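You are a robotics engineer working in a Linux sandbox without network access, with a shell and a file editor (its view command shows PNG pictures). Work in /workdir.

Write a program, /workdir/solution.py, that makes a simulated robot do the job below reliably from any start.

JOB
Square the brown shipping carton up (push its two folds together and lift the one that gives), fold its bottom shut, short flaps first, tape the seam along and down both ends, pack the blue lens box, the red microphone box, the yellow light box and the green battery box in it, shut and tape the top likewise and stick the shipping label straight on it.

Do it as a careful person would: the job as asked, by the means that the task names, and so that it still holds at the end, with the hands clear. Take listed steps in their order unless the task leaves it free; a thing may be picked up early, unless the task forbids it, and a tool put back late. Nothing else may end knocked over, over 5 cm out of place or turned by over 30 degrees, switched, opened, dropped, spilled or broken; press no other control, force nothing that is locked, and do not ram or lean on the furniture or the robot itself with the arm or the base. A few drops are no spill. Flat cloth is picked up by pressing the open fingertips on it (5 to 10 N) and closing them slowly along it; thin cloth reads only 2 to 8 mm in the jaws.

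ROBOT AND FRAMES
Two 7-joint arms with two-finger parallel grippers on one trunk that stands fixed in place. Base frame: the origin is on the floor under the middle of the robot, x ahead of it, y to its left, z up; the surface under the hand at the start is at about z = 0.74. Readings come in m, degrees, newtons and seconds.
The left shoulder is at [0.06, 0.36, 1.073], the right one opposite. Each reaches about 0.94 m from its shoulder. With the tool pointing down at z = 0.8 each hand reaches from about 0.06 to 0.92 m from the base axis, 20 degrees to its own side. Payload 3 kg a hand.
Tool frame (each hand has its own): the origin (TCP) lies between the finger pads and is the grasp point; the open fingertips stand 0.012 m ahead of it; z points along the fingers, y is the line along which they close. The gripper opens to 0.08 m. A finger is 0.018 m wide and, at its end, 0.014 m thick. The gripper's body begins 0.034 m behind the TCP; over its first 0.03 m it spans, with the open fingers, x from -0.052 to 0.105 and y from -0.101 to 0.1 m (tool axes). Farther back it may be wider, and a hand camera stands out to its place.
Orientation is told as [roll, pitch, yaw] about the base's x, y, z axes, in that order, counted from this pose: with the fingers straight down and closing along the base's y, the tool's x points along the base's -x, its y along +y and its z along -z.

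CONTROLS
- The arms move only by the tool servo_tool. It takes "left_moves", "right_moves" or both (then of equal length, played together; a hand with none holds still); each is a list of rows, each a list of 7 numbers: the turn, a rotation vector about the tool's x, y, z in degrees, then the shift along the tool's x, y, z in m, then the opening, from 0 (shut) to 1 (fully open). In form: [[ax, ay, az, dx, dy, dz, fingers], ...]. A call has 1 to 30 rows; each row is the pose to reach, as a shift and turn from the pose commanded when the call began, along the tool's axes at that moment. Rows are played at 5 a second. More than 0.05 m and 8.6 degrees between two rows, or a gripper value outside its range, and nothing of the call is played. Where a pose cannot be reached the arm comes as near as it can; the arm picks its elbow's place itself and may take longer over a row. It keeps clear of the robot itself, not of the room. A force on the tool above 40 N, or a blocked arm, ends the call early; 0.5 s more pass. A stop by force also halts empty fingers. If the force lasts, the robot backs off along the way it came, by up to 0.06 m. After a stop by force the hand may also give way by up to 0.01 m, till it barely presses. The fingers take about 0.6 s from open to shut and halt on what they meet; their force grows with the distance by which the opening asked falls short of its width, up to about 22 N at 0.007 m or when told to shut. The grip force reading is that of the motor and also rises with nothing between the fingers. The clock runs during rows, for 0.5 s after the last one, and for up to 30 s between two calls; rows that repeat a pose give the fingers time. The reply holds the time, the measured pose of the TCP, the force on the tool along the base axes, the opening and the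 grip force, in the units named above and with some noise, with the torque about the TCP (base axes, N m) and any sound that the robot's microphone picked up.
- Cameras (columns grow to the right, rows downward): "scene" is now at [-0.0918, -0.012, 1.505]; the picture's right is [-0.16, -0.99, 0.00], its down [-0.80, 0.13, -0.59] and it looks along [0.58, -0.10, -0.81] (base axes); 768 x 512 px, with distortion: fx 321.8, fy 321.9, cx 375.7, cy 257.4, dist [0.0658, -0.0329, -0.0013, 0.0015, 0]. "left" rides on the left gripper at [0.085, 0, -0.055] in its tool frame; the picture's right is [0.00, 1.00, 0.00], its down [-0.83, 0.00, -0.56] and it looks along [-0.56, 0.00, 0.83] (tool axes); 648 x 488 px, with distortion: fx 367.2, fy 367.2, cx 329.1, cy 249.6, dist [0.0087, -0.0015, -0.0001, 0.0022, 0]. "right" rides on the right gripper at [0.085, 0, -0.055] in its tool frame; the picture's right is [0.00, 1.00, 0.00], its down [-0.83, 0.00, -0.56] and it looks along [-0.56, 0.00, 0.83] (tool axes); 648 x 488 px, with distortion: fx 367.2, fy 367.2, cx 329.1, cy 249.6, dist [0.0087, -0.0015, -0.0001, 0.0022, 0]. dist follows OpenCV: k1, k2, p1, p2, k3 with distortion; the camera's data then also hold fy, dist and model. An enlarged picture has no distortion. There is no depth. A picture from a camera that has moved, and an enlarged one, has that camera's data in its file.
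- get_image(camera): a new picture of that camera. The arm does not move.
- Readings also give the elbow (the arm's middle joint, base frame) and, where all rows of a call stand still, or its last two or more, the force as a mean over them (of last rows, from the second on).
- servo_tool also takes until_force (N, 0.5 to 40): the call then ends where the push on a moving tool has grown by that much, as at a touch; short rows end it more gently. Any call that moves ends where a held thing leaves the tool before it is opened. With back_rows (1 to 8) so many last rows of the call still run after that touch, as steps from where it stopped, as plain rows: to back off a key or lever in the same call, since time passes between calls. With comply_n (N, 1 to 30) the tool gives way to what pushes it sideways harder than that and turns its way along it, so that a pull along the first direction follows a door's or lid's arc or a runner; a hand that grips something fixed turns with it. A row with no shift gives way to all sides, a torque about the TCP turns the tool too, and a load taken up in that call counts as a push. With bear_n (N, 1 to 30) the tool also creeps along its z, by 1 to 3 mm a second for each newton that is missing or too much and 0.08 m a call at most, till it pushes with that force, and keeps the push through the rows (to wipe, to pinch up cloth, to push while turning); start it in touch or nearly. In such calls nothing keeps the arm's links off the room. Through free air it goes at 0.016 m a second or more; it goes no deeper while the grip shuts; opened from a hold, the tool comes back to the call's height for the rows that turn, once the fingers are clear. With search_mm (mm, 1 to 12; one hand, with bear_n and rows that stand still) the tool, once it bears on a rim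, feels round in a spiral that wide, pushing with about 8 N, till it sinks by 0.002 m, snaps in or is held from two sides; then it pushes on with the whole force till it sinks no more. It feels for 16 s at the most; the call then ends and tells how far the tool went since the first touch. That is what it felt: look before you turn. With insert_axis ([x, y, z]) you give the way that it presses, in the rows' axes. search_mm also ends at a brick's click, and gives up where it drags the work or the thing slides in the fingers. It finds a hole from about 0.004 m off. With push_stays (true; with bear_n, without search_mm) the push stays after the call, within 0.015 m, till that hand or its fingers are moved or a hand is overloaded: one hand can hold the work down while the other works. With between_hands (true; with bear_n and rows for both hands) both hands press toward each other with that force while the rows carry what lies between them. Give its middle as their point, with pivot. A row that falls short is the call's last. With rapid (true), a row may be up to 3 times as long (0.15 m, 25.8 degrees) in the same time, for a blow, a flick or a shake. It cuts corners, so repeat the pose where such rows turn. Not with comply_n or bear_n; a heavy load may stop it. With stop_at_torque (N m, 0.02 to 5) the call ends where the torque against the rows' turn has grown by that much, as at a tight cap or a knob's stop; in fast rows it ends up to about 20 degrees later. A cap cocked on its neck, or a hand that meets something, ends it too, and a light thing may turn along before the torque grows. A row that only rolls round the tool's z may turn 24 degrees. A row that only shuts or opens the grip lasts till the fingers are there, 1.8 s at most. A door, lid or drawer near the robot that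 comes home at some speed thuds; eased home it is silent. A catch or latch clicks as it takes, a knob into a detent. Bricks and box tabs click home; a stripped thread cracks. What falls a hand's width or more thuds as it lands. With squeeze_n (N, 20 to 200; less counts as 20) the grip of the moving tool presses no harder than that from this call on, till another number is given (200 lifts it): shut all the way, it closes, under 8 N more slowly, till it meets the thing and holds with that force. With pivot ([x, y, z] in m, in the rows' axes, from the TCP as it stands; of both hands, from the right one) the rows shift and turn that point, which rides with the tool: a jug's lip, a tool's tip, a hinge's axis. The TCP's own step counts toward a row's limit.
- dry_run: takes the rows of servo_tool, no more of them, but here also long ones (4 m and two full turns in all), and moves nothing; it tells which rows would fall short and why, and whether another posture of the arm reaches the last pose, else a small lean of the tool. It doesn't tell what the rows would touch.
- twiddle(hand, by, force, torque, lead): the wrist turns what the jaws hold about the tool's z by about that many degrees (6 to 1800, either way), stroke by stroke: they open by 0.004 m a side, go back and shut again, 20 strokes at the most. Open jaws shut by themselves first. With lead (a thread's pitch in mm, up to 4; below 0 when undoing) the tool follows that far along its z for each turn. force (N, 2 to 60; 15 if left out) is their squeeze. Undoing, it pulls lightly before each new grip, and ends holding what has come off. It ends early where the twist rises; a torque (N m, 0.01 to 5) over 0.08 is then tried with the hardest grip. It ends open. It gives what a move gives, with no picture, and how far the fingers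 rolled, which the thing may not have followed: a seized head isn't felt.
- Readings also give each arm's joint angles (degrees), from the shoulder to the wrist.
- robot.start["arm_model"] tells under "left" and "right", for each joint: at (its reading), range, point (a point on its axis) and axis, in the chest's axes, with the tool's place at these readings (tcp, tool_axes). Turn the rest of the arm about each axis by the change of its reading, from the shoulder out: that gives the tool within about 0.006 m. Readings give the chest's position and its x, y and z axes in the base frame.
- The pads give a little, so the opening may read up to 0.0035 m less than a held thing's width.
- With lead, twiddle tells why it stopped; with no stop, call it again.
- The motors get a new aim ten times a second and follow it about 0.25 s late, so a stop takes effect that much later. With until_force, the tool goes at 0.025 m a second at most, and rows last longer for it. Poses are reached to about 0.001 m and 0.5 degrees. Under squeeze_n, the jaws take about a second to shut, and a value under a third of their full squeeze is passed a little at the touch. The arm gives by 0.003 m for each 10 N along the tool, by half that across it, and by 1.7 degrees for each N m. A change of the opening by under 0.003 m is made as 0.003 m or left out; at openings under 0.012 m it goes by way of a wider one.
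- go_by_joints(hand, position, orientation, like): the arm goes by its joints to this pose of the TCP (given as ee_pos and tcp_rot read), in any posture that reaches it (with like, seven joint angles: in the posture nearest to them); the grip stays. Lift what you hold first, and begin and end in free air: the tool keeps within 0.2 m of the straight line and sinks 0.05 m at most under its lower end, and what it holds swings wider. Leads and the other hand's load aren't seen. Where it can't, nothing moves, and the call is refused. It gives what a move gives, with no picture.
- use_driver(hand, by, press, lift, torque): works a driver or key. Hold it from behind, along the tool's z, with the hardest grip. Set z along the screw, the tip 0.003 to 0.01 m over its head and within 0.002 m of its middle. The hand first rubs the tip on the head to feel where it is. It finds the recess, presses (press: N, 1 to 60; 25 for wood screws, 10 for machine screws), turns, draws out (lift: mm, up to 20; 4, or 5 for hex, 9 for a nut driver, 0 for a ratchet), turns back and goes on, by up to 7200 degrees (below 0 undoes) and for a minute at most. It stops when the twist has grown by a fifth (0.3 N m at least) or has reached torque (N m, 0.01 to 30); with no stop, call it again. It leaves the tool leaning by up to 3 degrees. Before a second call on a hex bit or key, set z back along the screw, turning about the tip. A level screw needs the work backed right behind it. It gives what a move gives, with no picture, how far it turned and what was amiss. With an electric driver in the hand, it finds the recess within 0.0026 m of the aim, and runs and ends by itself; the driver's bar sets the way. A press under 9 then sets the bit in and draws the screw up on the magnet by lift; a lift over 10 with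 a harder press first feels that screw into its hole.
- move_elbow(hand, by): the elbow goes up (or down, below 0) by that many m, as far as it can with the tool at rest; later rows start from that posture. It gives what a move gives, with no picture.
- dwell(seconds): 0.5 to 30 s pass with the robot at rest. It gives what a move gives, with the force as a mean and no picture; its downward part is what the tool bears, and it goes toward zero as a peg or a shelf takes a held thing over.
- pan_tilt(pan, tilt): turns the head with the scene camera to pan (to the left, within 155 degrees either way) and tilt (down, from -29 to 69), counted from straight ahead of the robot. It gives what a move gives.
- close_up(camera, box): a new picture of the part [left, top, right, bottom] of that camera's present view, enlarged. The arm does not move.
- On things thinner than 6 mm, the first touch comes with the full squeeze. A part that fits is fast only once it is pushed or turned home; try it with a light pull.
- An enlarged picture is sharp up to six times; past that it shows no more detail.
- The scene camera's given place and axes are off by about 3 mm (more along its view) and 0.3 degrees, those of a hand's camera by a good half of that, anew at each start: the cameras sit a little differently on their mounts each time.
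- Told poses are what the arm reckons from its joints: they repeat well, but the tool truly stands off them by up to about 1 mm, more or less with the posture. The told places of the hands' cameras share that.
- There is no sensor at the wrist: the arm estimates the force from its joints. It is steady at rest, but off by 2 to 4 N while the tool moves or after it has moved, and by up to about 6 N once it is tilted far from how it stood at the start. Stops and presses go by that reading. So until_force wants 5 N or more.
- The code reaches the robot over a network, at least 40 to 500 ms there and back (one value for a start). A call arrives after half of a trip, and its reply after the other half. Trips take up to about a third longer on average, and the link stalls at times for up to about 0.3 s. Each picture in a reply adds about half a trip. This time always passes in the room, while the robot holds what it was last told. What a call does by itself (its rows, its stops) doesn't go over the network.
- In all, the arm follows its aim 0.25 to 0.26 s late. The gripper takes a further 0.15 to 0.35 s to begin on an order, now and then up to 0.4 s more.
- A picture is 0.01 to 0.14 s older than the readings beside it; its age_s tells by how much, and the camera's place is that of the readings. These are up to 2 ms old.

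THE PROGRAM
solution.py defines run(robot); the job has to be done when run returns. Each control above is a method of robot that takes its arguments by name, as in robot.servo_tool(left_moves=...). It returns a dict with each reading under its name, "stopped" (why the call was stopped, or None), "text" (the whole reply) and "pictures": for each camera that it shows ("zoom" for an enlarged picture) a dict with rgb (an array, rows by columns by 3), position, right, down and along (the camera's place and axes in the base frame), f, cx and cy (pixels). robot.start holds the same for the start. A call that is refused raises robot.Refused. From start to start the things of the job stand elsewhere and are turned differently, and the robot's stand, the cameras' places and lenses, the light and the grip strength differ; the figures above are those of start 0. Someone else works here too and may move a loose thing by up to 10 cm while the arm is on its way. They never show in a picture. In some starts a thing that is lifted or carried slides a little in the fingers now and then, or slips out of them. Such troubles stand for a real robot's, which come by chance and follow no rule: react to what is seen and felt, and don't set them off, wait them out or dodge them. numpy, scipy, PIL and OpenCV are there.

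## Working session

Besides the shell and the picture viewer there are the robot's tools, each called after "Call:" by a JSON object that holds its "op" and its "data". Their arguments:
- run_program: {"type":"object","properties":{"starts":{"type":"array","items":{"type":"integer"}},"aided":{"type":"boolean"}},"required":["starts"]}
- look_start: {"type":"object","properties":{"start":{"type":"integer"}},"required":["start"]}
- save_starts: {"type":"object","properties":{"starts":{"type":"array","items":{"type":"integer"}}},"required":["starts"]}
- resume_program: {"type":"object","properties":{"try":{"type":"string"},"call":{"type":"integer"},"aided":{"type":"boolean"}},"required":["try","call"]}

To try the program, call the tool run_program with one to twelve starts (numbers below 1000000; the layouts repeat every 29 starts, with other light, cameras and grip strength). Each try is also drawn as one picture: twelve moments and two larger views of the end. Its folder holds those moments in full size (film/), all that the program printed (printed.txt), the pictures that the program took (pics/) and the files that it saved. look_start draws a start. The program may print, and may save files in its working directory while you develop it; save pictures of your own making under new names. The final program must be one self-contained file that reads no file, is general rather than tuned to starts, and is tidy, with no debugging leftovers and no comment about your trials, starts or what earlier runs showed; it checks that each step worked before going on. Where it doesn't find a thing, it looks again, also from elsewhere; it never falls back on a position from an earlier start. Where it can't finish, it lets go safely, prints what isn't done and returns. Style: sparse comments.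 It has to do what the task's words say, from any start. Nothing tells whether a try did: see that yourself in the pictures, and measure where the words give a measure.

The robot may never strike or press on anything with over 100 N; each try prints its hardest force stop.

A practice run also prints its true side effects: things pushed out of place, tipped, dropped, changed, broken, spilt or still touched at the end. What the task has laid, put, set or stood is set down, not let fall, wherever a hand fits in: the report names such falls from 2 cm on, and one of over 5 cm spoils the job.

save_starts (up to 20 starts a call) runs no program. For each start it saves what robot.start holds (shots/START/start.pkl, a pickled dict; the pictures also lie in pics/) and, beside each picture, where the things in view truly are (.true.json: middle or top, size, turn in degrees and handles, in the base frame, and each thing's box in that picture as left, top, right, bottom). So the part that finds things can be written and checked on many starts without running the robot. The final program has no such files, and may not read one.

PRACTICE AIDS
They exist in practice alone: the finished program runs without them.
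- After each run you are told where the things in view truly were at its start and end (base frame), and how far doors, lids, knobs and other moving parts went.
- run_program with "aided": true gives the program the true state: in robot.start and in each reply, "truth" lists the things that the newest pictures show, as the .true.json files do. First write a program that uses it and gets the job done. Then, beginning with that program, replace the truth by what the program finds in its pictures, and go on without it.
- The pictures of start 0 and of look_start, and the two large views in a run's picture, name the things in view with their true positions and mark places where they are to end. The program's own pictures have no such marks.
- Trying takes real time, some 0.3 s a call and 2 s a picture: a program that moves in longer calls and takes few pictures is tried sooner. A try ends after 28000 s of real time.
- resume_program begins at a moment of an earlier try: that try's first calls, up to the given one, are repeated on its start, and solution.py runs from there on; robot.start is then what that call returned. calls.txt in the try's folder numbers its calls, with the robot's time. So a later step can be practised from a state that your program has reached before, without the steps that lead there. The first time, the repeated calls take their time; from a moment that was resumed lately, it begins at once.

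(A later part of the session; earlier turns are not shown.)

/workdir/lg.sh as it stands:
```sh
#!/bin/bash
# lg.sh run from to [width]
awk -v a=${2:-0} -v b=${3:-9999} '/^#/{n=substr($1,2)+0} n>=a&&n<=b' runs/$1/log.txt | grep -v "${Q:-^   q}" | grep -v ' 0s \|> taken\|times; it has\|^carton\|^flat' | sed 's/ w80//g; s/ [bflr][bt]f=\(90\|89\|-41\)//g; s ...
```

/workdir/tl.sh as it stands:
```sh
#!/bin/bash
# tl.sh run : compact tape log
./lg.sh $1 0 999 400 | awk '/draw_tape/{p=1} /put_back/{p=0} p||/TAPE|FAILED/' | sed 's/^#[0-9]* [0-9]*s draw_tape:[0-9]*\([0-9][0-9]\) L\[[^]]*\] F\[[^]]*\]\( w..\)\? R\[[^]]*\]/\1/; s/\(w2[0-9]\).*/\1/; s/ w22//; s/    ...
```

Call:
{"op": "run_program", "data": {"starts": [90,91,95,96,99,105], "aided": true}}

```text
start 90: the program ran to its end; ended at 627 s after 309 calls; force stops 0; side effects: none; picture: runs/056_start90/film.png
truly, at the start (base frame, m): brown shipping carton middle [0.591, 0.013, 0.742], turned -89.0 degrees; blue lens box middle [0.676, 0.331, 0.766], turned -86.0 degrees; brown shipping carton inside top [0.547, 0.012, 0.823], turned -89.0 degrees; red microphone box middle [0.649, 0.243, 0.76], turned -2.0 degrees; yellow light box middle [0.543, 0.334, 0.759], turned 3.0 degrees; green battery box middle [0.525, 0.244, 0.758], turned -5.0 degrees; shipping label middle [0.662, -0.453, 0.825], turned -90.0 degrees; brown shipping carton back wall middle [0.593, -0.147, 0.751], turned to 178.0 degrees (shut 90.0, open 0.0); shallow goods tray middle [0.597, 0.29, 0.747], turned -90.0 degrees; brown shipping carton back top flap middle [0.684, -0.146, 0.751], turned to 0.0 degrees (shut 90.0, open 0.0); brown shipping carton back bottom flap middle [0.502, -0.148, 0.751], turned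 to 0.0 degrees (shut 90.0, open 0.0); red tape gun middle [0.602, -0.328, 0.779], turned 0.0 degrees; brown shipping carton left wall middle [0.591, 0.043, 0.748], turned to 2.0 degrees (shut 90.0, open 0.0); brown shipping carton front top flap middle [0.683, 0.014, 0.742], turned to 0.0 degrees (shut 90.0, open 0.0); brown shipping carton front bottom flap middle [0.5, 0.012, 0.742], turned to 0.0 degrees (shut 90.0, open 0.0); brown shipping carton left top flap middle [0.678, 0.044, 0.748], turned to 0.0 degrees (shut 90.0, open 0.0)
truly, at the end (base frame, m): brown shipping carton middle [0.549, 0.121, 0.792], turned -1.0 degrees; blue lens box middle [0.476, 0.052, 0.769], turned 176.0 degrees; brown shipping carton inside top [0.548, 0.039, 0.748], turned -1.0 degrees; red microphone box middle [0.553, 0.038, 0.759], turned -90.0 degrees; yellow light box middle [0.551, 0.07, 0.79], turned -90.0 degrees; green battery box middle [0.548, 0.002, 0.789], turned 0.0 degrees; shipping label middle [0.521, -0.004, 0.845], turned -91.0 degrees; brown shipping carton front top flap middle [0.548, 0.08, 0.843], turned to 90.2 degrees (shut 90.0, open 0.0); brown shipping carton back top flap middle [0.55, -0.002, 0.843], turned to 90.1 degrees (shut 90.0, open 0.0); brown shipping carton back wall middle [0.549, -0.043, 0.792], turned to 91.0 degrees (shut 90.0, open 0.0); brown shipping carton left top flap middle [0.478, 0.04, 0.839], turned to 89.9 degrees (shut 90.0, open 0.0); brown shipping carton right top flap middle [0.62, 0.037, 0.839], turned to 89.9 degrees (shut 90.0, open 0.0); shallow goods tray middle [0.597, 0.29, 0.747], turned -90.0 degrees; red tape gun middle [0.606, -0.33, 0.779], turned 0.0 degrees; brown shipping carton right wall middle [0.661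, 0.037, 0.792], turned to 89.0 degrees (shut 90.0, open 0.0); brown shipping carton left wall middle [0.437, 0.04, 0.792], turned to 89.0 degrees (shut 90.0, open 0.0)
truly, parts that move: brown shipping carton back wall turns from 90 (shut) to 0 (open) degrees: 178 at the start, 45 to 178 on the way, 91 at the end; brown shipping carton back top flap turns from 90 (shut) to 0 (open) degrees: 0 at the start, -83.9 to 90.3 on the way, 90.1 at the end; brown shipping carton back bottom flap turns from 90 (shut) to 0 (open) degrees: 0 at the start, 0 to 90.4 on the way, 90 at the end; brown shipping carton left wall turns from 90 (shut) to 0 (open) degrees: 2 at the start, 2 to 135 on the way, 89 at the end; brown shipping carton front top flap turns from 90 (shut) to 0 (open) degrees: 0 at the start, -83.8 to 90.3 on the way, 90.2 at the end; brown shipping carton front bottom flap turns from 90 (shut) to 0 (open) degrees: 0 at the start, 0 to 90.4 on the way, 90 at the end; brown shipping carton left top flap turns from 90 (shut) to 0 (open) degrees: 0 at the start, 0 to 107.7 on the way, 89.9 at the end; brown shipping carton right wall turns from 90 (shut) to 0 (open) degrees: 2 at the start, 2 to 135 on the way, 89 at the end
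The carton is packed, taped and labelled.

start 91: the program ran to its end; ended at 215 s after 143 calls; force stops 0; side effects: none; picture: runs/056_start91/film.png
truly, at the start (base frame, m): brown shipping carton middle [0.462, 0.079, 0.742], turned -87.0 degrees; blue lens box middle [0.516, 0.378, 0.766], turned -86.0 degrees; brown shipping carton inside top [0.417, 0.077, 0.823], turned -87.0 degrees; red microphone box middle [0.49, 0.29, 0.76], turned -2.0 degrees; yellow light box middle [0.383, 0.38, 0.759], turned 3.0 degrees; green battery box middle [0.366, 0.29, 0.758], turned -5.0 degrees; shipping label middle [0.505, -0.406, 0.825], turned -90.0 degrees; brown shipping carton back top flap middle [0.561, -0.076, 0.751], turned to 0.0 degrees (shut 90.0, open 0.0); brown shipping carton back wall middle [0.47, -0.08, 0.751], turned to 178.0 degrees (shut 90.0, open 0.0); shallow goods tray middle [0.438, 0.336, 0.747], turned -90.0 degrees; brown shipping carton back bottom flap middle [0.379, -0.085, 0.751], turned to 0.0 degrees (shut 90.0, open 0.0); red tape gun middle [0.445, -0.282, 0.779], turned 0.0 degrees; brown shipping carton front top flap middle [0.553, 0.084, 0.742], turned to 0.0 degrees (shut 90.0, open 0.0); carton leaflet middle [0.792, -0.007, 0.873], turned -91.0 degrees; brown shipping carton left top flap middle [0.548, 0.114, 0.748], turned to 0.0 degrees (shut 90.0, open 0.0); brown shipping carton left wall middle [0.46, 0.11, 0.748], turned to 2.0 degrees (shut 90.0, open 0.0)
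truly, at the end (base frame, m): brown shipping carton middle [0.446, 0.021, 0.742], turned -118.0 degrees; blue lens box middle [0.516, 0.378, 0.766], turned -86.0 degrees; red microphone box middle [0.49, 0.29, 0.76], turned -2.0 degrees; yellow light box middle [0.383, 0.38, 0.759], turned 3.0 degrees; green battery box middle [0.366, 0.29, 0.758], turned -5.0 degrees; shipping label middle [0.505, -0.406, 0.825], turned -90.0 degrees; label feeder middle [0.531, -0.407, 0.787], turned -90.0 degrees; packing tool board middle [0.445, -0.344, 0.745], turned -90.0 degrees; red tape gun middle [0.445, -0.282, 0.779], turned 0.0 degrees; shallow goods tray middle [0.438, 0.336, 0.747], turned -90.0 degrees
truly, parts that move: brown shipping carton back top flap turns from 90 (shut) to 0 (open) degrees: 0 at the start, 0 to 0 on the way, 0 at the end; brown shipping carton back wall turns from 90 (shut) to 0 (open) degrees: 178 at the start, 45 to 178 on the way, 102.2 at the end; brown shipping carton back bottom flap turns from 90 (shut) to 0 (open) degrees: 0 at the start, 0 to 0.1 on the way, 0.1 at the end; brown shipping carton front top flap turns from 90 (shut) to 0 (open) degrees: 0 at the start, 0 to 0.1 on the way, 0.1 at the end; brown shipping carton left top flap turns from 90 (shut) to 0 (open) degrees: 0 at the start, 0 to 0 on the way, 0 at the end; brown shipping carton left wall turns from 90 (shut) to 0 (open) degrees: 2 at the start, 2 to 135 on the way, 77.8 at the end; brown shipping carton right wall turns from 90 (shut) to 0 (open) degrees: 2 at the start, 2 to 135 on the way, 77.8 at the end; brown shipping carton right top flap turns from 90 (shut) to 0 (open) degrees: -0 at the start, -0 to 0.1 on the way, 0.1 at the end
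failed: the carton was not found
failed: the flat carton was not found
failed: the flat carton was not found
Stopped: the flat carton was not found. Not done: squaring the carton up, folding the bottom's short flaps, folding the bottom's long flaps, taping the bottom, turning the carton over, opening the top, packing the blue lens box, packing the red microphone box, packing the yellow light box, packing the green battery box, folding the top shut, taping the top, laying the label on, pressing the label down.

start 95: the program ran to its end; ended at 785 s after 384 calls; force stops 0; side effects: none; picture: runs/056_start95/film.png
truly, at the start (base frame, m): brown shipping carton middle [0.442, 0.21, 0.742], turned -87.0 degrees; blue lens box middle [0.519, 0.481, 0.766], turned -86.0 degrees; brown shipping carton inside top [0.398, 0.208, 0.823], turned -87.0 degrees; red microphone box middle [0.493, 0.393, 0.76], turned -2.0 degrees; yellow light box middle [0.386, 0.482, 0.759], turned 3.0 degrees; green battery box middle [0.369, 0.392, 0.758], turned -5.0 degrees; shipping label middle [0.516, -0.303, 0.825], turned -90.0 degrees; brown shipping carton back wall middle [0.45, 0.051, 0.751], turned to 178.0 degrees (shut 90.0, open 0.0); brown shipping carton back top flap middle [0.541, 0.055, 0.751], turned to 0.0 degrees (shut 90.0, open 0.0); shallow goods tray middle [0.441, 0.438, 0.747], turned -90.0 degrees; brown shipping carton back bottom flap middle [0.358, 0.046, 0.751], turned to 0.0 degrees (shut 90.0, open 0.0); brown shipping carton front top flap middle [0.533, 0.215, 0.742], turned to 0.0 degrees (shut 90.0, open 0.0); brown shipping carton left wall middle [0.441, 0.24, 0.748], turned to 2.0 degrees (shut 90.0, open 0.0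); brown shipping carton left top flap middle [0.528, 0.244, 0.748], turned to 0.0 degrees (shut 90.0, open 0.0); red tape gun middle [0.454, -0.179, 0.779], turned 0.0 degrees; brown shipping carton front bottom flap middle [0.351, 0.206, 0.742], turned to 0.0 degrees (shut 90.0, open 0.0)
truly, at the end (base frame, m): brown shipping carton middle [0.49, 0.144, 0.792], turned -3.0 degrees; blue lens box middle [0.415, 0.077, 0.769], turned 174.0 degrees; brown shipping carton inside top [0.487, 0.062, 0.748], turned -3.0 degrees; red microphone box middle [0.491, 0.06, 0.759], turned -92.0 degrees; yellow light box middle [0.491, 0.092, 0.79], turned -92.0 degrees; green battery box middle [0.487, 0.023, 0.789], turned -2.0 degrees; shipping label middle [0.516, -0.304, 0.825], turned -90.0 degrees; brown shipping carton back top flap middle [0.488, 0.012, 0.868], turned to 52.5 degrees (shut 90.0, open 0.0); brown shipping carton front top flap middle [0.489, 0.112, 0.868], turned to 52.5 degrees (shut 90.0, open 0.0); brown shipping carton back wall middle [0.486, -0.02, 0.792], turned to 91.2 degrees (shut 90.0, open 0.0); brown shipping carton left top flap middle [0.417, 0.066, 0.84], turned to 88.1 degrees (shut 90.0, open 0.0); brown shipping carton right top flap middle [0.559, 0.058, 0.84], turned to 88.1 degrees (shut 90.0, open 0.0); red tape gun middle [0.466, -0.204, 0.779], turned 8.0 degrees; label feeder middle [0.542, -0.303, 0.787], turned -90.0 degrees; packing tool board middle [0.455, -0.242, 0.745], turned -90.0 degrees; brown shipping carton left wall middle [0.376, 0.067, 0.792], turned to 88.8 degrees (shut 90.0, open 0.0)
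truly, parts that move: brown shipping carton back wall turns from 90 (shut) to 0 (open) degrees: 178 at the start, 45 to 178 on the way, 91.2 at the end; brown shipping carton back top flap turns from 90 (shut) to 0 (open) degrees: 0 at the start, -83.4 to 90.3 on the way, 52.5 at the end; brown shipping carton back bottom flap turns from 90 (shut) to 0 (open) degrees: 0 at the start, 0 to 90.4 on the way, 90 at the end; brown shipping carton front top flap turns from 90 (shut) to 0 (open) degrees: 0 at the start, -83.9 to 90.3 on the way, 52.5 at the end; brown shipping carton left wall turns from 90 (shut) to 0 (open) degrees: 2 at the start, 2 to 135 on the way, 88.8 at the end; brown shipping carton left top flap turns from 90 (shut) to 0 (open) degrees: 0 at the start, 0 to 108.8 on the way, 88.1 at the end; brown shipping carton front bottom flap turns from 90 (shut) to 0 (open) degrees: 0 at the start, 0 to 90.4 on the way, 90 at the end; brown shipping carton left bottom flap turns from 90 (shut) to 0 (open) degrees: 0 at the start, 0 to 172 on the way, 89.7 at the end
failed: stopped in row 3 (left hand): the held thing left the tool; the commanded pose is now the measured one
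failed: the tape does not hold the flaps
failed: the tape does not hold the flaps
failed: the tape does not hold the flaps
Stopped: the tape does not hold the flaps. Not done: taping the top, laying the label on, pressing the label down.

start 96: the program ran to its end; ended at 587 s after 310 calls; force stops 0; side effects: none; picture: runs/056_start96/film.png
truly, at the start (base frame, m): brown shipping carton middle [0.566, 0.099, 0.742], turned -81.0 degrees; blue lens box middle [0.643, 0.375, 0.766], turned -90.0 degrees; brown shipping carton inside top [0.522, 0.092, 0.823], turned -81.0 degrees; red microphone box middle [0.611, 0.289, 0.76], turned -6.0 degrees; yellow light box middle [0.51, 0.386, 0.759], turned -1.0 degrees; green battery box middle [0.488, 0.297, 0.758], turned -9.0 degrees; shipping label middle [0.584, -0.407, 0.825], turned -94.0 degrees; shallow goods tray middle [0.562, 0.338, 0.747], turned -94.0 degrees; brown shipping carton back bottom flap middle [0.499, -0.073, 0.751], turned to 0.0 degrees (shut 90.0, open 0.0); brown shipping carton back wall middle [0.589, -0.059, 0.751], turned to 178.0 degrees (shut 90.0, open 0.0); brown shipping carton front bottom flap middle [0.475, 0.085, 0.742], turned to 0.0 degrees (shut 90.0, open 0.0); brown shipping carton left bottom flap middle [0.475, 0.115, 0.748], turned to 0.0 degrees (shut 90.0, open 0.0); brown shipping carton back top flap middle [0.68, -0.046, 0.751], turned to 0.0 degrees (shut 90.0, open 0.0); brown shipping carton left wall middle [0.561, 0.128, 0.748], turned to 2.0 degrees (shut 90.0, open 0.0); red tape gun middle [0.532, -0.279, 0.779], turned -4.0 degrees; brown shipping carton left top flap middle [0.648, 0.141, 0.748], turned to 0.0 degrees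 (shut 90.0, open 0.0)
truly, at the end (base frame, m): brown shipping carton middle [0.548, 0.121, 0.792], turned 0.0 degrees; blue lens box middle [0.479, 0.052, 0.769], turned 178.0 degrees; brown shipping carton inside top [0.548, 0.04, 0.748], turned 0.0 degrees; red microphone box middle [0.557, 0.038, 0.759], turned -89.0 degrees; yellow light box middle [0.554, 0.071, 0.79], turned -89.0 degrees; green battery box middle [0.553, 0.001, 0.789], turned 1.0 degrees; shipping label middle [0.523, -0.001, 0.845], turned -90.0 degrees; brown shipping carton back top flap middle [0.551, -0.002, 0.843], turned to 90.1 degrees (shut 90.0, open 0.0); brown shipping carton front top flap middle [0.548, 0.081, 0.843], turned to 90.2 degrees (shut 90.0, open 0.0); brown shipping carton back wall middle [0.551, -0.042, 0.792], turned to 91.1 degrees (shut 90.0, open 0.0); brown shipping carton right top flap middle [0.621, 0.039, 0.839], turned to 89.9 degrees (shut 90.0, open 0.0); brown shipping carton left top flap middle [0.479, 0.04, 0.839], turned to 89.9 degrees (shut 90.0, open 0.0); red tape gun middle [0.534, -0.279, 0.779], turned -5.0 degrees; shallow goods tray middle [0.562, 0.338, 0.747], turned -94.0 degrees; brown shipping carton right wall middle [0.662, 0.04, 0.792], turned to 88.9 degrees (shut 90.0, open 0.0); brown shipping carton back bottom flap middle [0.551, -0.002, 0.742], turned to 90.0 degrees (shut 90.0, open 0.0)
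truly, parts that move: brown shipping carton back bottom flap turns from 90 (shut) to 0 (open) degrees: 0 at the start, 0 to 90.4 on the way, 90 at the end; brown shipping carton back wall turns from 90 (shut) to 0 (open) degrees: 178 at the start, 45 to 178 on the way, 91.1 at the end; brown shipping carton front bottom flap turns from 90 (shut) to 0 (open) degrees: 0 at the start, 0 to 90.4 on the way, 90 at the end; brown shipping carton left bottom flap turns from 90 (shut) to 0 (open) degrees: 0 at the start, 0 to 172 on the way, 89.7 at the end; brown shipping carton back top flap turns from 90 (shut) to 0 (open) degrees: 0 at the start, -84.3 to 90.3 on the way, 90.1 at the end; brown shipping carton left wall turns from 90 (shut) to 0 (open) degrees: 2 at the start, 2 to 135 on the way, 88.9 at the end; brown shipping carton left top flap turns from 90 (shut) to 0 (open) degrees: 0 at the start, 0 to 106.3 on the way, 89.9 at the end; brown shipping carton front top flap turns from 90 (shut) to 0 (open) degrees: 0 at the start, -83.3 to 90.3 on the way, 90.2 at the end
The carton is packed, taped and labelled.

start 99: the program ran to its end; ended at 669 s after 351 calls; force stops 1, the hardest at 40 N; side effects: none; picture: runs/056_start99/film.png
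truly, at the start (base frame, m): brown shipping carton middle [0.502, 0.12, 0.742], turned -91.0 degrees; blue lens box middle [0.609, 0.436, 0.766], turned -86.0 degrees; brown shipping carton inside top [0.458, 0.121, 0.823], turned -91.0 degrees; red microphone box middle [0.582, 0.348, 0.76], turned -2.0 degrees; yellow light box middle [0.476, 0.439, 0.759], turned 3.0 degrees; green battery box middle [0.458, 0.349, 0.758], turned -5.0 degrees; shipping label middle [0.594, -0.348, 0.825], turned -90.0 degrees; brown shipping carton back wall middle [0.499, -0.04, 0.751], turned to 178.0 degrees (shut 90.0, open 0.0); brown shipping carton back top flap middle [0.591, -0.042, 0.751], turned to 0.0 degrees (shut 90.0, open 0.0); brown shipping carton back bottom flap middle [0.408, -0.038, 0.751], turned to 0.0 degrees (shut 90.0, open 0.0); brown shipping carton front top flap middle [0.594, 0.118, 0.742], turned to 0.0 degrees (shut 90.0, open 0.0); red tape gun middle [0.535, -0.223, 0.779], turned 0.0 degrees; brown shipping carton left wall middle [0.503, 0.15, 0.748], turned to 2.0 degrees (shut 90.0, open 0.0); brown shipping carton left top flap middle [0.59, 0.148, 0.748], turned to 0.0 degrees (shut 90.0, open 0.0); brown shipping carton front bottom flap middle [0.411, 0.122, 0.742], turned to 0.0 degrees (shut 90.0, open 0.0); shallow goods tray middle [0.531, 0.395, 0.747], turned -90.0 degrees
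truly, at the end (base frame, m): brown shipping carton middle [0.53, 0.127, 0.792], turned -3.0 degrees; blue lens box middle [0.452, 0.06, 0.769], turned 176.0 degrees; brown shipping carton inside top [0.526, 0.046, 0.748], turned -3.0 degrees; red microphone box middle [0.527, 0.043, 0.759], turned -92.0 degrees; yellow light box middle [0.526, 0.075, 0.79], turned -92.0 degrees; green battery box middle [0.522, 0.008, 0.789], turned -2.0 degrees; shipping label middle [0.497, 0.008, 0.845], turned -93.0 degrees; brown shipping carton front top flap middle [0.528, 0.087, 0.843], turned to 90.2 degrees (shut 90.0, open 0.0); brown shipping carton back top flap middle [0.521, 0.005, 0.843], turned to 90.1 degrees (shut 90.0, open 0.0); brown shipping carton back wall middle [0.519, -0.036, 0.792], turned to 88.9 degrees (shut 90.0, open 0.0); red tape gun middle [0.543, -0.225, 0.779], turned -1.0 degrees; brown shipping carton right top flap middle [0.596, 0.043, 0.839], turned to 89.9 degrees (shut 90.0, open 0.0); brown shipping carton left top flap middle [0.453, 0.048, 0.839], turned to 89.9 degrees (shut 90.0, open 0.0); packing tool board middle [0.536, -0.286, 0.745], turned -90.0 degrees; brown shipping carton right wall middle [0.636, 0.041, 0.792], turned to 91.1 degrees (shut 90.0, open 0.0); brown shipping carton front bottom flap middle [0.528, 0.087, 0.742], turned to 90.0 degrees (shut 90.0, open 0.0)
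truly, parts that move: brown shipping carton back wall turns from 90 (shut) to 0 (open) degrees: 178 at the start, 45 to 178 on the way, 88.9 at the end; brown shipping carton back top flap turns from 90 (shut) to 0 (open) degrees: 0 at the start, -83.9 to 90.3 on the way, 90.1 at the end; brown shipping carton back bottom flap turns from 90 (shut) to 0 (open) degrees: 0 at the start, 0 to 90.4 on the way, 90 at the end; brown shipping carton front top flap turns from 90 (shut) to 0 (open) degrees: 0 at the start, -83.6 to 90.3 on the way, 90.2 at the end; brown shipping carton left wall turns from 90 (shut) to 0 (open) degrees: 2 at the start, 2 to 135 on the way, 91.1 at the end; brown shipping carton left top flap turns from 90 (shut) to 0 (open) degrees: 0 at the start, 0 to 108 on the way, 89.9 at the end; brown shipping carton front bottom flap turns from 90 (shut) to 0 (open) degrees: 0 at the start, 0 to 90.4 on the way, 90 at the end; brown shipping carton right wall turns from 90 (shut) to 0 (open) degrees: 2 at the start, 2 to 135 on the way, 91.1 at the end
failed: the tape does not hold the flaps
The carton is packed, taped and labelled.

start 105: the program ran to its end; ended at 625 s after 327 calls; force stops 0; side effects: none; picture: runs/056_start105/film.png
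truly, at the start (base frame, m): brown shipping carton middle [0.448, 0.054, 0.742], turned -86.0 degrees; blue lens box middle [0.524, 0.366, 0.766], turned -87.0 degrees; brown shipping carton inside top [0.404, 0.051, 0.823], turned -86.0 degrees; red microphone box middle [0.497, 0.278, 0.76], turned -3.0 degrees; yellow light box middle [0.391, 0.37, 0.759], turned 2.0 degrees; green battery box middle [0.373, 0.28, 0.758], turned -6.0 degrees; shipping label middle [0.504, -0.418, 0.825], turned -91.0 degrees; shallow goods tray middle [0.446, 0.325, 0.747], turned -91.0 degrees; brown shipping carton back top flap middle [0.551, -0.099, 0.751], turned to 0.0 degrees (shut 90.0, open 0.0); carton leaflet middle [0.781, 0.048, 0.873], turned -108.0 degrees; red tape gun middle [0.445, -0.293, 0.779], turned -1.0 degrees; brown shipping carton left top flap middle [0.533, 0.09, 0.748], turned to 0.0 degrees (shut 90.0, open 0.0); brown shipping carton left wall middle [0.446, 0.084, 0.748], turned to 2.0 degrees (shut 90.0, open 0.0); brown shipping carton back wall middle [0.46, -0.106, 0.751], turned to 178.0 degrees (shut 90.0, open 0.0); brown shipping carton front top flap middle [0.539, 0.06, 0.742], turned to 0.0 degrees (shut 90.0, open 0.0); brown shipping carton left bottom flap middle [0.359, 0.078, 0.748], turned to 0.0 degrees (shut 90.0, open 0.0)
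truly, at the end (base frame, m): brown shipping carton middle [0.424, 0.17, 0.792], turned -1.0 degrees; blue lens box middle [0.351, 0.1, 0.769], turned 177.0 degrees; brown shipping carton inside top [0.422, 0.089, 0.748], turned -1.0 degrees; red microphone box middle [0.428, 0.087, 0.759], turned -90.0 degrees; yellow light box middle [0.426, 0.118, 0.79], turned -90.0 degrees; green battery box middle [0.423, 0.05, 0.789], turned 0.0 degrees; shipping label middle [0.396, 0.049, 0.845], turned -91.0 degrees; brown shipping carton back top flap middle [0.425, 0.047, 0.843], turned to 90.1 degrees (shut 90.0, open 0.0); brown shipping carton front top flap middle [0.423, 0.13, 0.843], turned to 90.2 degrees (shut 90.0, open 0.0); brown shipping carton back wall middle [0.425, 0.007, 0.792], turned to 91.3 degrees (shut 90.0, open 0.0); brown shipping carton right top flap middle [0.495, 0.087, 0.839], turned to 89.9 degrees (shut 90.0, open 0.0); brown shipping carton left top flap middle [0.353, 0.09, 0.839], turned to 89.9 degrees (shut 90.0, open 0.0); shallow goods tray middle [0.446, 0.325, 0.747], turned -91.0 degrees; red tape gun middle [0.449, -0.294, 0.779], turned -1.0 degrees; brown shipping carton right wall middle [0.536, 0.087, 0.792], turned to 88.7 degrees (shut 90.0, open 0.0); brown shipping carton back bottom flap middle [0.425, 0.047, 0.742], turned to 90.0 degrees (shut 90.0, open 0.0)
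truly, parts that move: brown shipping carton back top flap turns from 90 (shut) to 0 (open) degrees: 0 at the start, -83.8 to 90.3 on the way, 90.1 at the end; brown shipping carton left top flap turns from 90 (shut) to 0 (open) degrees: 0 at the start, 0 to 108.2 on the way, 89.9 at the end; brown shipping carton left wall turns from 90 (shut) to 0 (open) degrees: 2 at the start, 2 to 135 on the way, 88.7 at the end; brown shipping carton back wall turns from 90 (shut) to 0 (open) degrees: 178 at the start, 45 to 178 on the way, 91.3 at the end; brown shipping carton front top flap turns from 90 (shut) to 0 (open) degrees: 0 at the start, -83.9 to 90.3 on the way, 90.2 at the end; brown shipping carton left bottom flap turns from 90 (shut) to 0 (open) degrees: 0 at the start, 0 to 172 on the way, 89.7 at the end; brown shipping carton right top flap turns from 90 (shut) to 0 (open) degrees: -0 at the start, -0 to 111.4 on the way, 89.9 at the end; brown shipping carton right bottom flap turns from 90 (shut) to 0 (open) degrees: -0 at the start, -0 to 172 on the way, 89.9 at the end
failed: stopped in row 4 (left hand): the held thing left the tool; the commanded pose is now the measured one
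The carton is packed, taped and labelled.
```

```bash
cd /workdir && ./lg.sh 056_start91 22 44 210; grep -h -o "pick:[0-9]* .*w22 g[0-9]*" runs/056_*/log.txt | awk '{print $NF}' | tr '\n' ' '
```

```text
#24 27s open_up:769 L[.387,.217,.783] F[-1,-1,0] w48 R[.384,-.196,.79] F[-2,0,1] w48  
#25 28s open_up:770 L[.386,.216,.753] F[1,0,1] w48 R[.384,-.196,.76] F[-1,-2,0] w48  
#26 31s open_up:773 L[.386,.208,.753] F[1,24,4] w48 R[.384,-.188,.759] F[0,-27,3] w48  
#27 34s open_up:779 L[.386,.207,.772] F[1,25,0] w48 R[.383,-.188,.758] F[0,-27,-1] w48  C[.384,.089,.751] y-90 t5 lw=6
#28 36s open_up:780 L[.386,.204,.811] F[0,22,1] w48 R[.383,-.185,.759] F[0,-23,-1] w48  C[.385,.089,.771] y-90 t15 lw=17
#29 38s open_up:781 L[.387,.202,.88] F[0,4,-1] w48 q4!9 R[.384,-.183,.87] F[0,-5,-1] w48  C[.401,.086,.829] y-83 t32 lw=34
#30 41s stand_up:793 L[.441,.192,.942] F[-1,4,-2] w48 R[.438,-.186,.943] F[1,-1,0] w48  C[.477,.074,.891] y-75 t51 lw=49
#31 44s stand_up:794 L[.44,.19,.932] F[-1,6,-1] w48 R[.438,-.184,.932] F[-1,-4,3] w48  C[.498,.074,.897] y-70 t75 lw=50
#32 47s stand_up:795 L[.432,.187,.94] F[0,4,0] w48 R[.43,-.18,.94] F[-1,-5,3] w48  C[.439,.073,.855] y-76 t44 lw=54
#33 52s stand_up:796 L[.517,.094,.903] F[8,19,8] w50 R[.43,-.079,.902] F[-7,-18,18] w45  C[.444,.013,.81] y-118 t39 lw=135
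#34 54s stand_up:798 L[.523,.107,.873] F[-1,1,-1] w48 R[.42,-.094,.873] F[-2,-2,6] w48  C[.446,.019,.793] y-118 t28 lw=119
#35 56s stand_up:799 L[.549,.158,.873] F[-1,0,0] w48 R[.394,-.145,.874] F[2,0,3] w48  C[.446,.021,.742] y-118 t0 lw=78
#36 58s stand_up:800 L[.554,.166,.98] F[-1,2,0] w48 R[.39,-.153,.98] F[-1,-1,2] w48 q4!2  lw=78
#37 62s seek:648 L[.393,.172,1.112] F[0,1,-1] R[.565,-.166,1.112] F[1,0,0]  lw=78
#38 64s seek:648 L[.393,.172,1.112] F[0,1,-1] R[.565,-.167,1.112] F[1,0,0]  lw=78
   SEE carton .36 NONE
#41 67s rise:636 L[.393,.172,1.112] F[0,1,-1] R[.565,-.167,1.112] F[1,0,0]  lw=78
#42 70s stand_back:640 L[.45,.4,1.15] F[0,-1,-1] R[.449,-.4,1.15] F[0,-1,0]  lw=78
#43 71s seek:661 L[.45,.4,1.15] F[0,0,0] R[.45,-.4,1.15] F[0,-2,0]  lw=78
   SEE carton .49 NONE
g29 g29 g29 g29 g21 g22 g22 g22 g21 g21 g21 g16 g21 g37 g37 g37 g38 g27 g27 g26 g28 g27 g28 
```

```bash
cd /workdir && for r in 90 95 96 99 105; do echo "== $r"; ./tl.sh 056_start$r | sed 's/[0-9][0-9] F\[[^]]*\] \(w2[0-9] \)\?/. /g; s/\(\. \)\+/. /g'; done; ./lg.sh 056_start95 0 999 | grep -B6 -A12 "left the tool" | head -30 | cut -c1-190
```

```text
== 90
. <rip, rip . <rip . <rip, rip . <rip, rip . <rip, rip . <rip . <rip . <snap . TAPE [1. 1.] TAPE [1. 1.] . <rip, rip . <rip . <rip, rip . <rip, rip, rip . <rip, rip . <rip . <rip, snap, rip . <snap . TAPE [1. 1.] TAPE [1. 1.] 
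== 95
. <rip, rip . <rip . <rip, rip . <rip, rip, rip . <rip . <rip, rip . <rip . <snap . TAPE [1. 1.] TAPE [1. 1.] FAILED stopped in row 3 (left hand): the held thing left the tool; the commanded pose is now the measured one . FAILED the tape does not hold the flaps . FAILED the tape does not hold the flaps . FAILED the tape does not hold the flaps 
== 96
. <rip, rip . <rip, rip . <rip, rip . <rip, rip . <rip . <rip . <snap . TAPE [1. 1.] TAPE [1. 1.] . <rip, rip . <rip, rip . <rip, rip, rip . <rip, rip . <rip . <rip, snap, rip . <snap . TAPE [1. 1.] TAPE [1. 1.] 
== 99
. FAILED the tape does not hold the flaps . <rip, rip, rip . <rip, rip . <rip, rip . <rip, rip, rip . <rip . <rip . <snap . TAPE [1. 1.] TAPE [1. 1.] . <rip, rip . <rip . <rip, rip . <rip . <rip, rip, rip . <rip, rip . <rip . <rip, snap, rip . <snap . TAPE [1. 1.] TAPE [1. 1.] 
== 105
. <rip, rip . <rip, rip . <rip, rip . <rip, rip . <rip . <rip . <snap . TAPE [1. 1.] TAPE [1. 1.] FAILED stopped in row 4 (left hand): the held thing left the tool; the commanded pose is now the measured one . <rip, rip . <rip . <rip, rip . <rip, rip, rip . <rip, rip . <rip . <rip, snap, rip . <snap . TAPE [1. 1.] TAPE [1. 1.] 
   SEE red microphone box 1.00 from guess [-10.  -4.  -0.] err [-1.  -.2  .4] 
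#160 316s seek:650 L[.493,.393,.821] F[-2,-2,0] w64 R[.481,-.253,1.063] F[2,0,3]  ftf=-42
   SEE red microphone box .97 from guess [1. 0. 0.] err [-.5  .1  .5] 
#162 318s pick:942 L[.493,.393,.776] F[-1,-1,-1] w64 g0 R[.481,-.253,1.063] F[2,0,3] g0  ftf=-42
#163 320s pick:943 L[.492,.393,.776] F[-1,-1,-1] w44 g21 R[.481,-.253,1.063] F[2,0,2] g0  ftf=-42
#164 322s pick:947 L[.492,.393,.806] F[-2,0,-1] w34 g0 R[.481,-.253,1.063] F[2,0,2] g0  ftf=-42
   > stopped in row 3 (left hand): the held thing left the tool; the commanded pose is now the measured one
   FAILED stopped in row 3 (left hand): the held thing left the tool; the commanded pose is now the measured one
#165 324s rise:636 L[.492,.393,1.1] F[0,-1,-1] w0 R[.481,-.253,1.1] F[1,2,0]  ftf=-42
#166 328s seek:648 L[.49,.258,1.033] F[0,-1,0] R[.483,-.123,1.034] F[-1,-2,0]  ftf=-42
#167 329s seek:648 L[.49,.258,1.033] F[1,-2,0] R[.483,-.123,1.034] F[0,-2,1]  ftf=-42
   SEE carton .97 from guess [-0.  0.  0.] err [-1.1  .2  .1] (array([-41, -41,   0,   0]), np.float64(2.7))
   PACKED red False
#170 332s park:669 L[.49,.258,1.033] F[0,-2,0] R[.481,-.253,1.064] F[0,2,-1]  ftf=-42
#171 335s pack:1044 L[.492,.393,.976] F[-1,-2,0] w64 R[.481,-.253,1.063] F[1,2,-1]  ftf=-42
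#172 336s seek:648 L[.492,.394,.896] F[-2,-1,-2] w64 R[.481,-.254,1.063] F[1,2,1]  ftf=-42
#173 338s seek:648 L[.493,.393,.896] F[0,0,-1] w64 R[.481,-.254,1.063] F[0,2,2]  ftf=-42
   SEE red microphone box 1.00 from guess [-1.  0.  0.] err [-.8  .5 -.1] 
#175 340s seek:650 L[.491,.393,.821] F[-2,-1,0] w64 R[.481,-.253,1.063] F[-1,3,1]  ftf=-42
   SEE red microphone box .86 from guess [-0.  0.  0.] err [-1.2  .7 -.1] 
```

```bash
cd /workdir && wc -l src/*.py && ls
```

```text
  322 src/a_rig.py
  264 src/b_view.py
  571 src/d_job.py
  118 src/x_dbg.py
 1275 total
__pycache__
b.sh
back.json
c1.py
c2.py
cal.py
dev
ds.py
fitns.py
g1.py
g2.py
g3.py
g4.py
g5.py
ik1.py
ik2.py
ik3.py
ik_sw.py
ik_tape.py
ik_tape2.py
ik_tape3.py
lab_ik.py
lay.py
leaf.py
lg.sh
m1.py
mk.sh
ov.py
pe.py
pics
runs
sheet.py
shots
solution.py
src
start0
sv.py
swiv.py
t1.py
tl.sh
tools.py
v
va.sh
virt.py
w2.py
w3.py
worst.py
```

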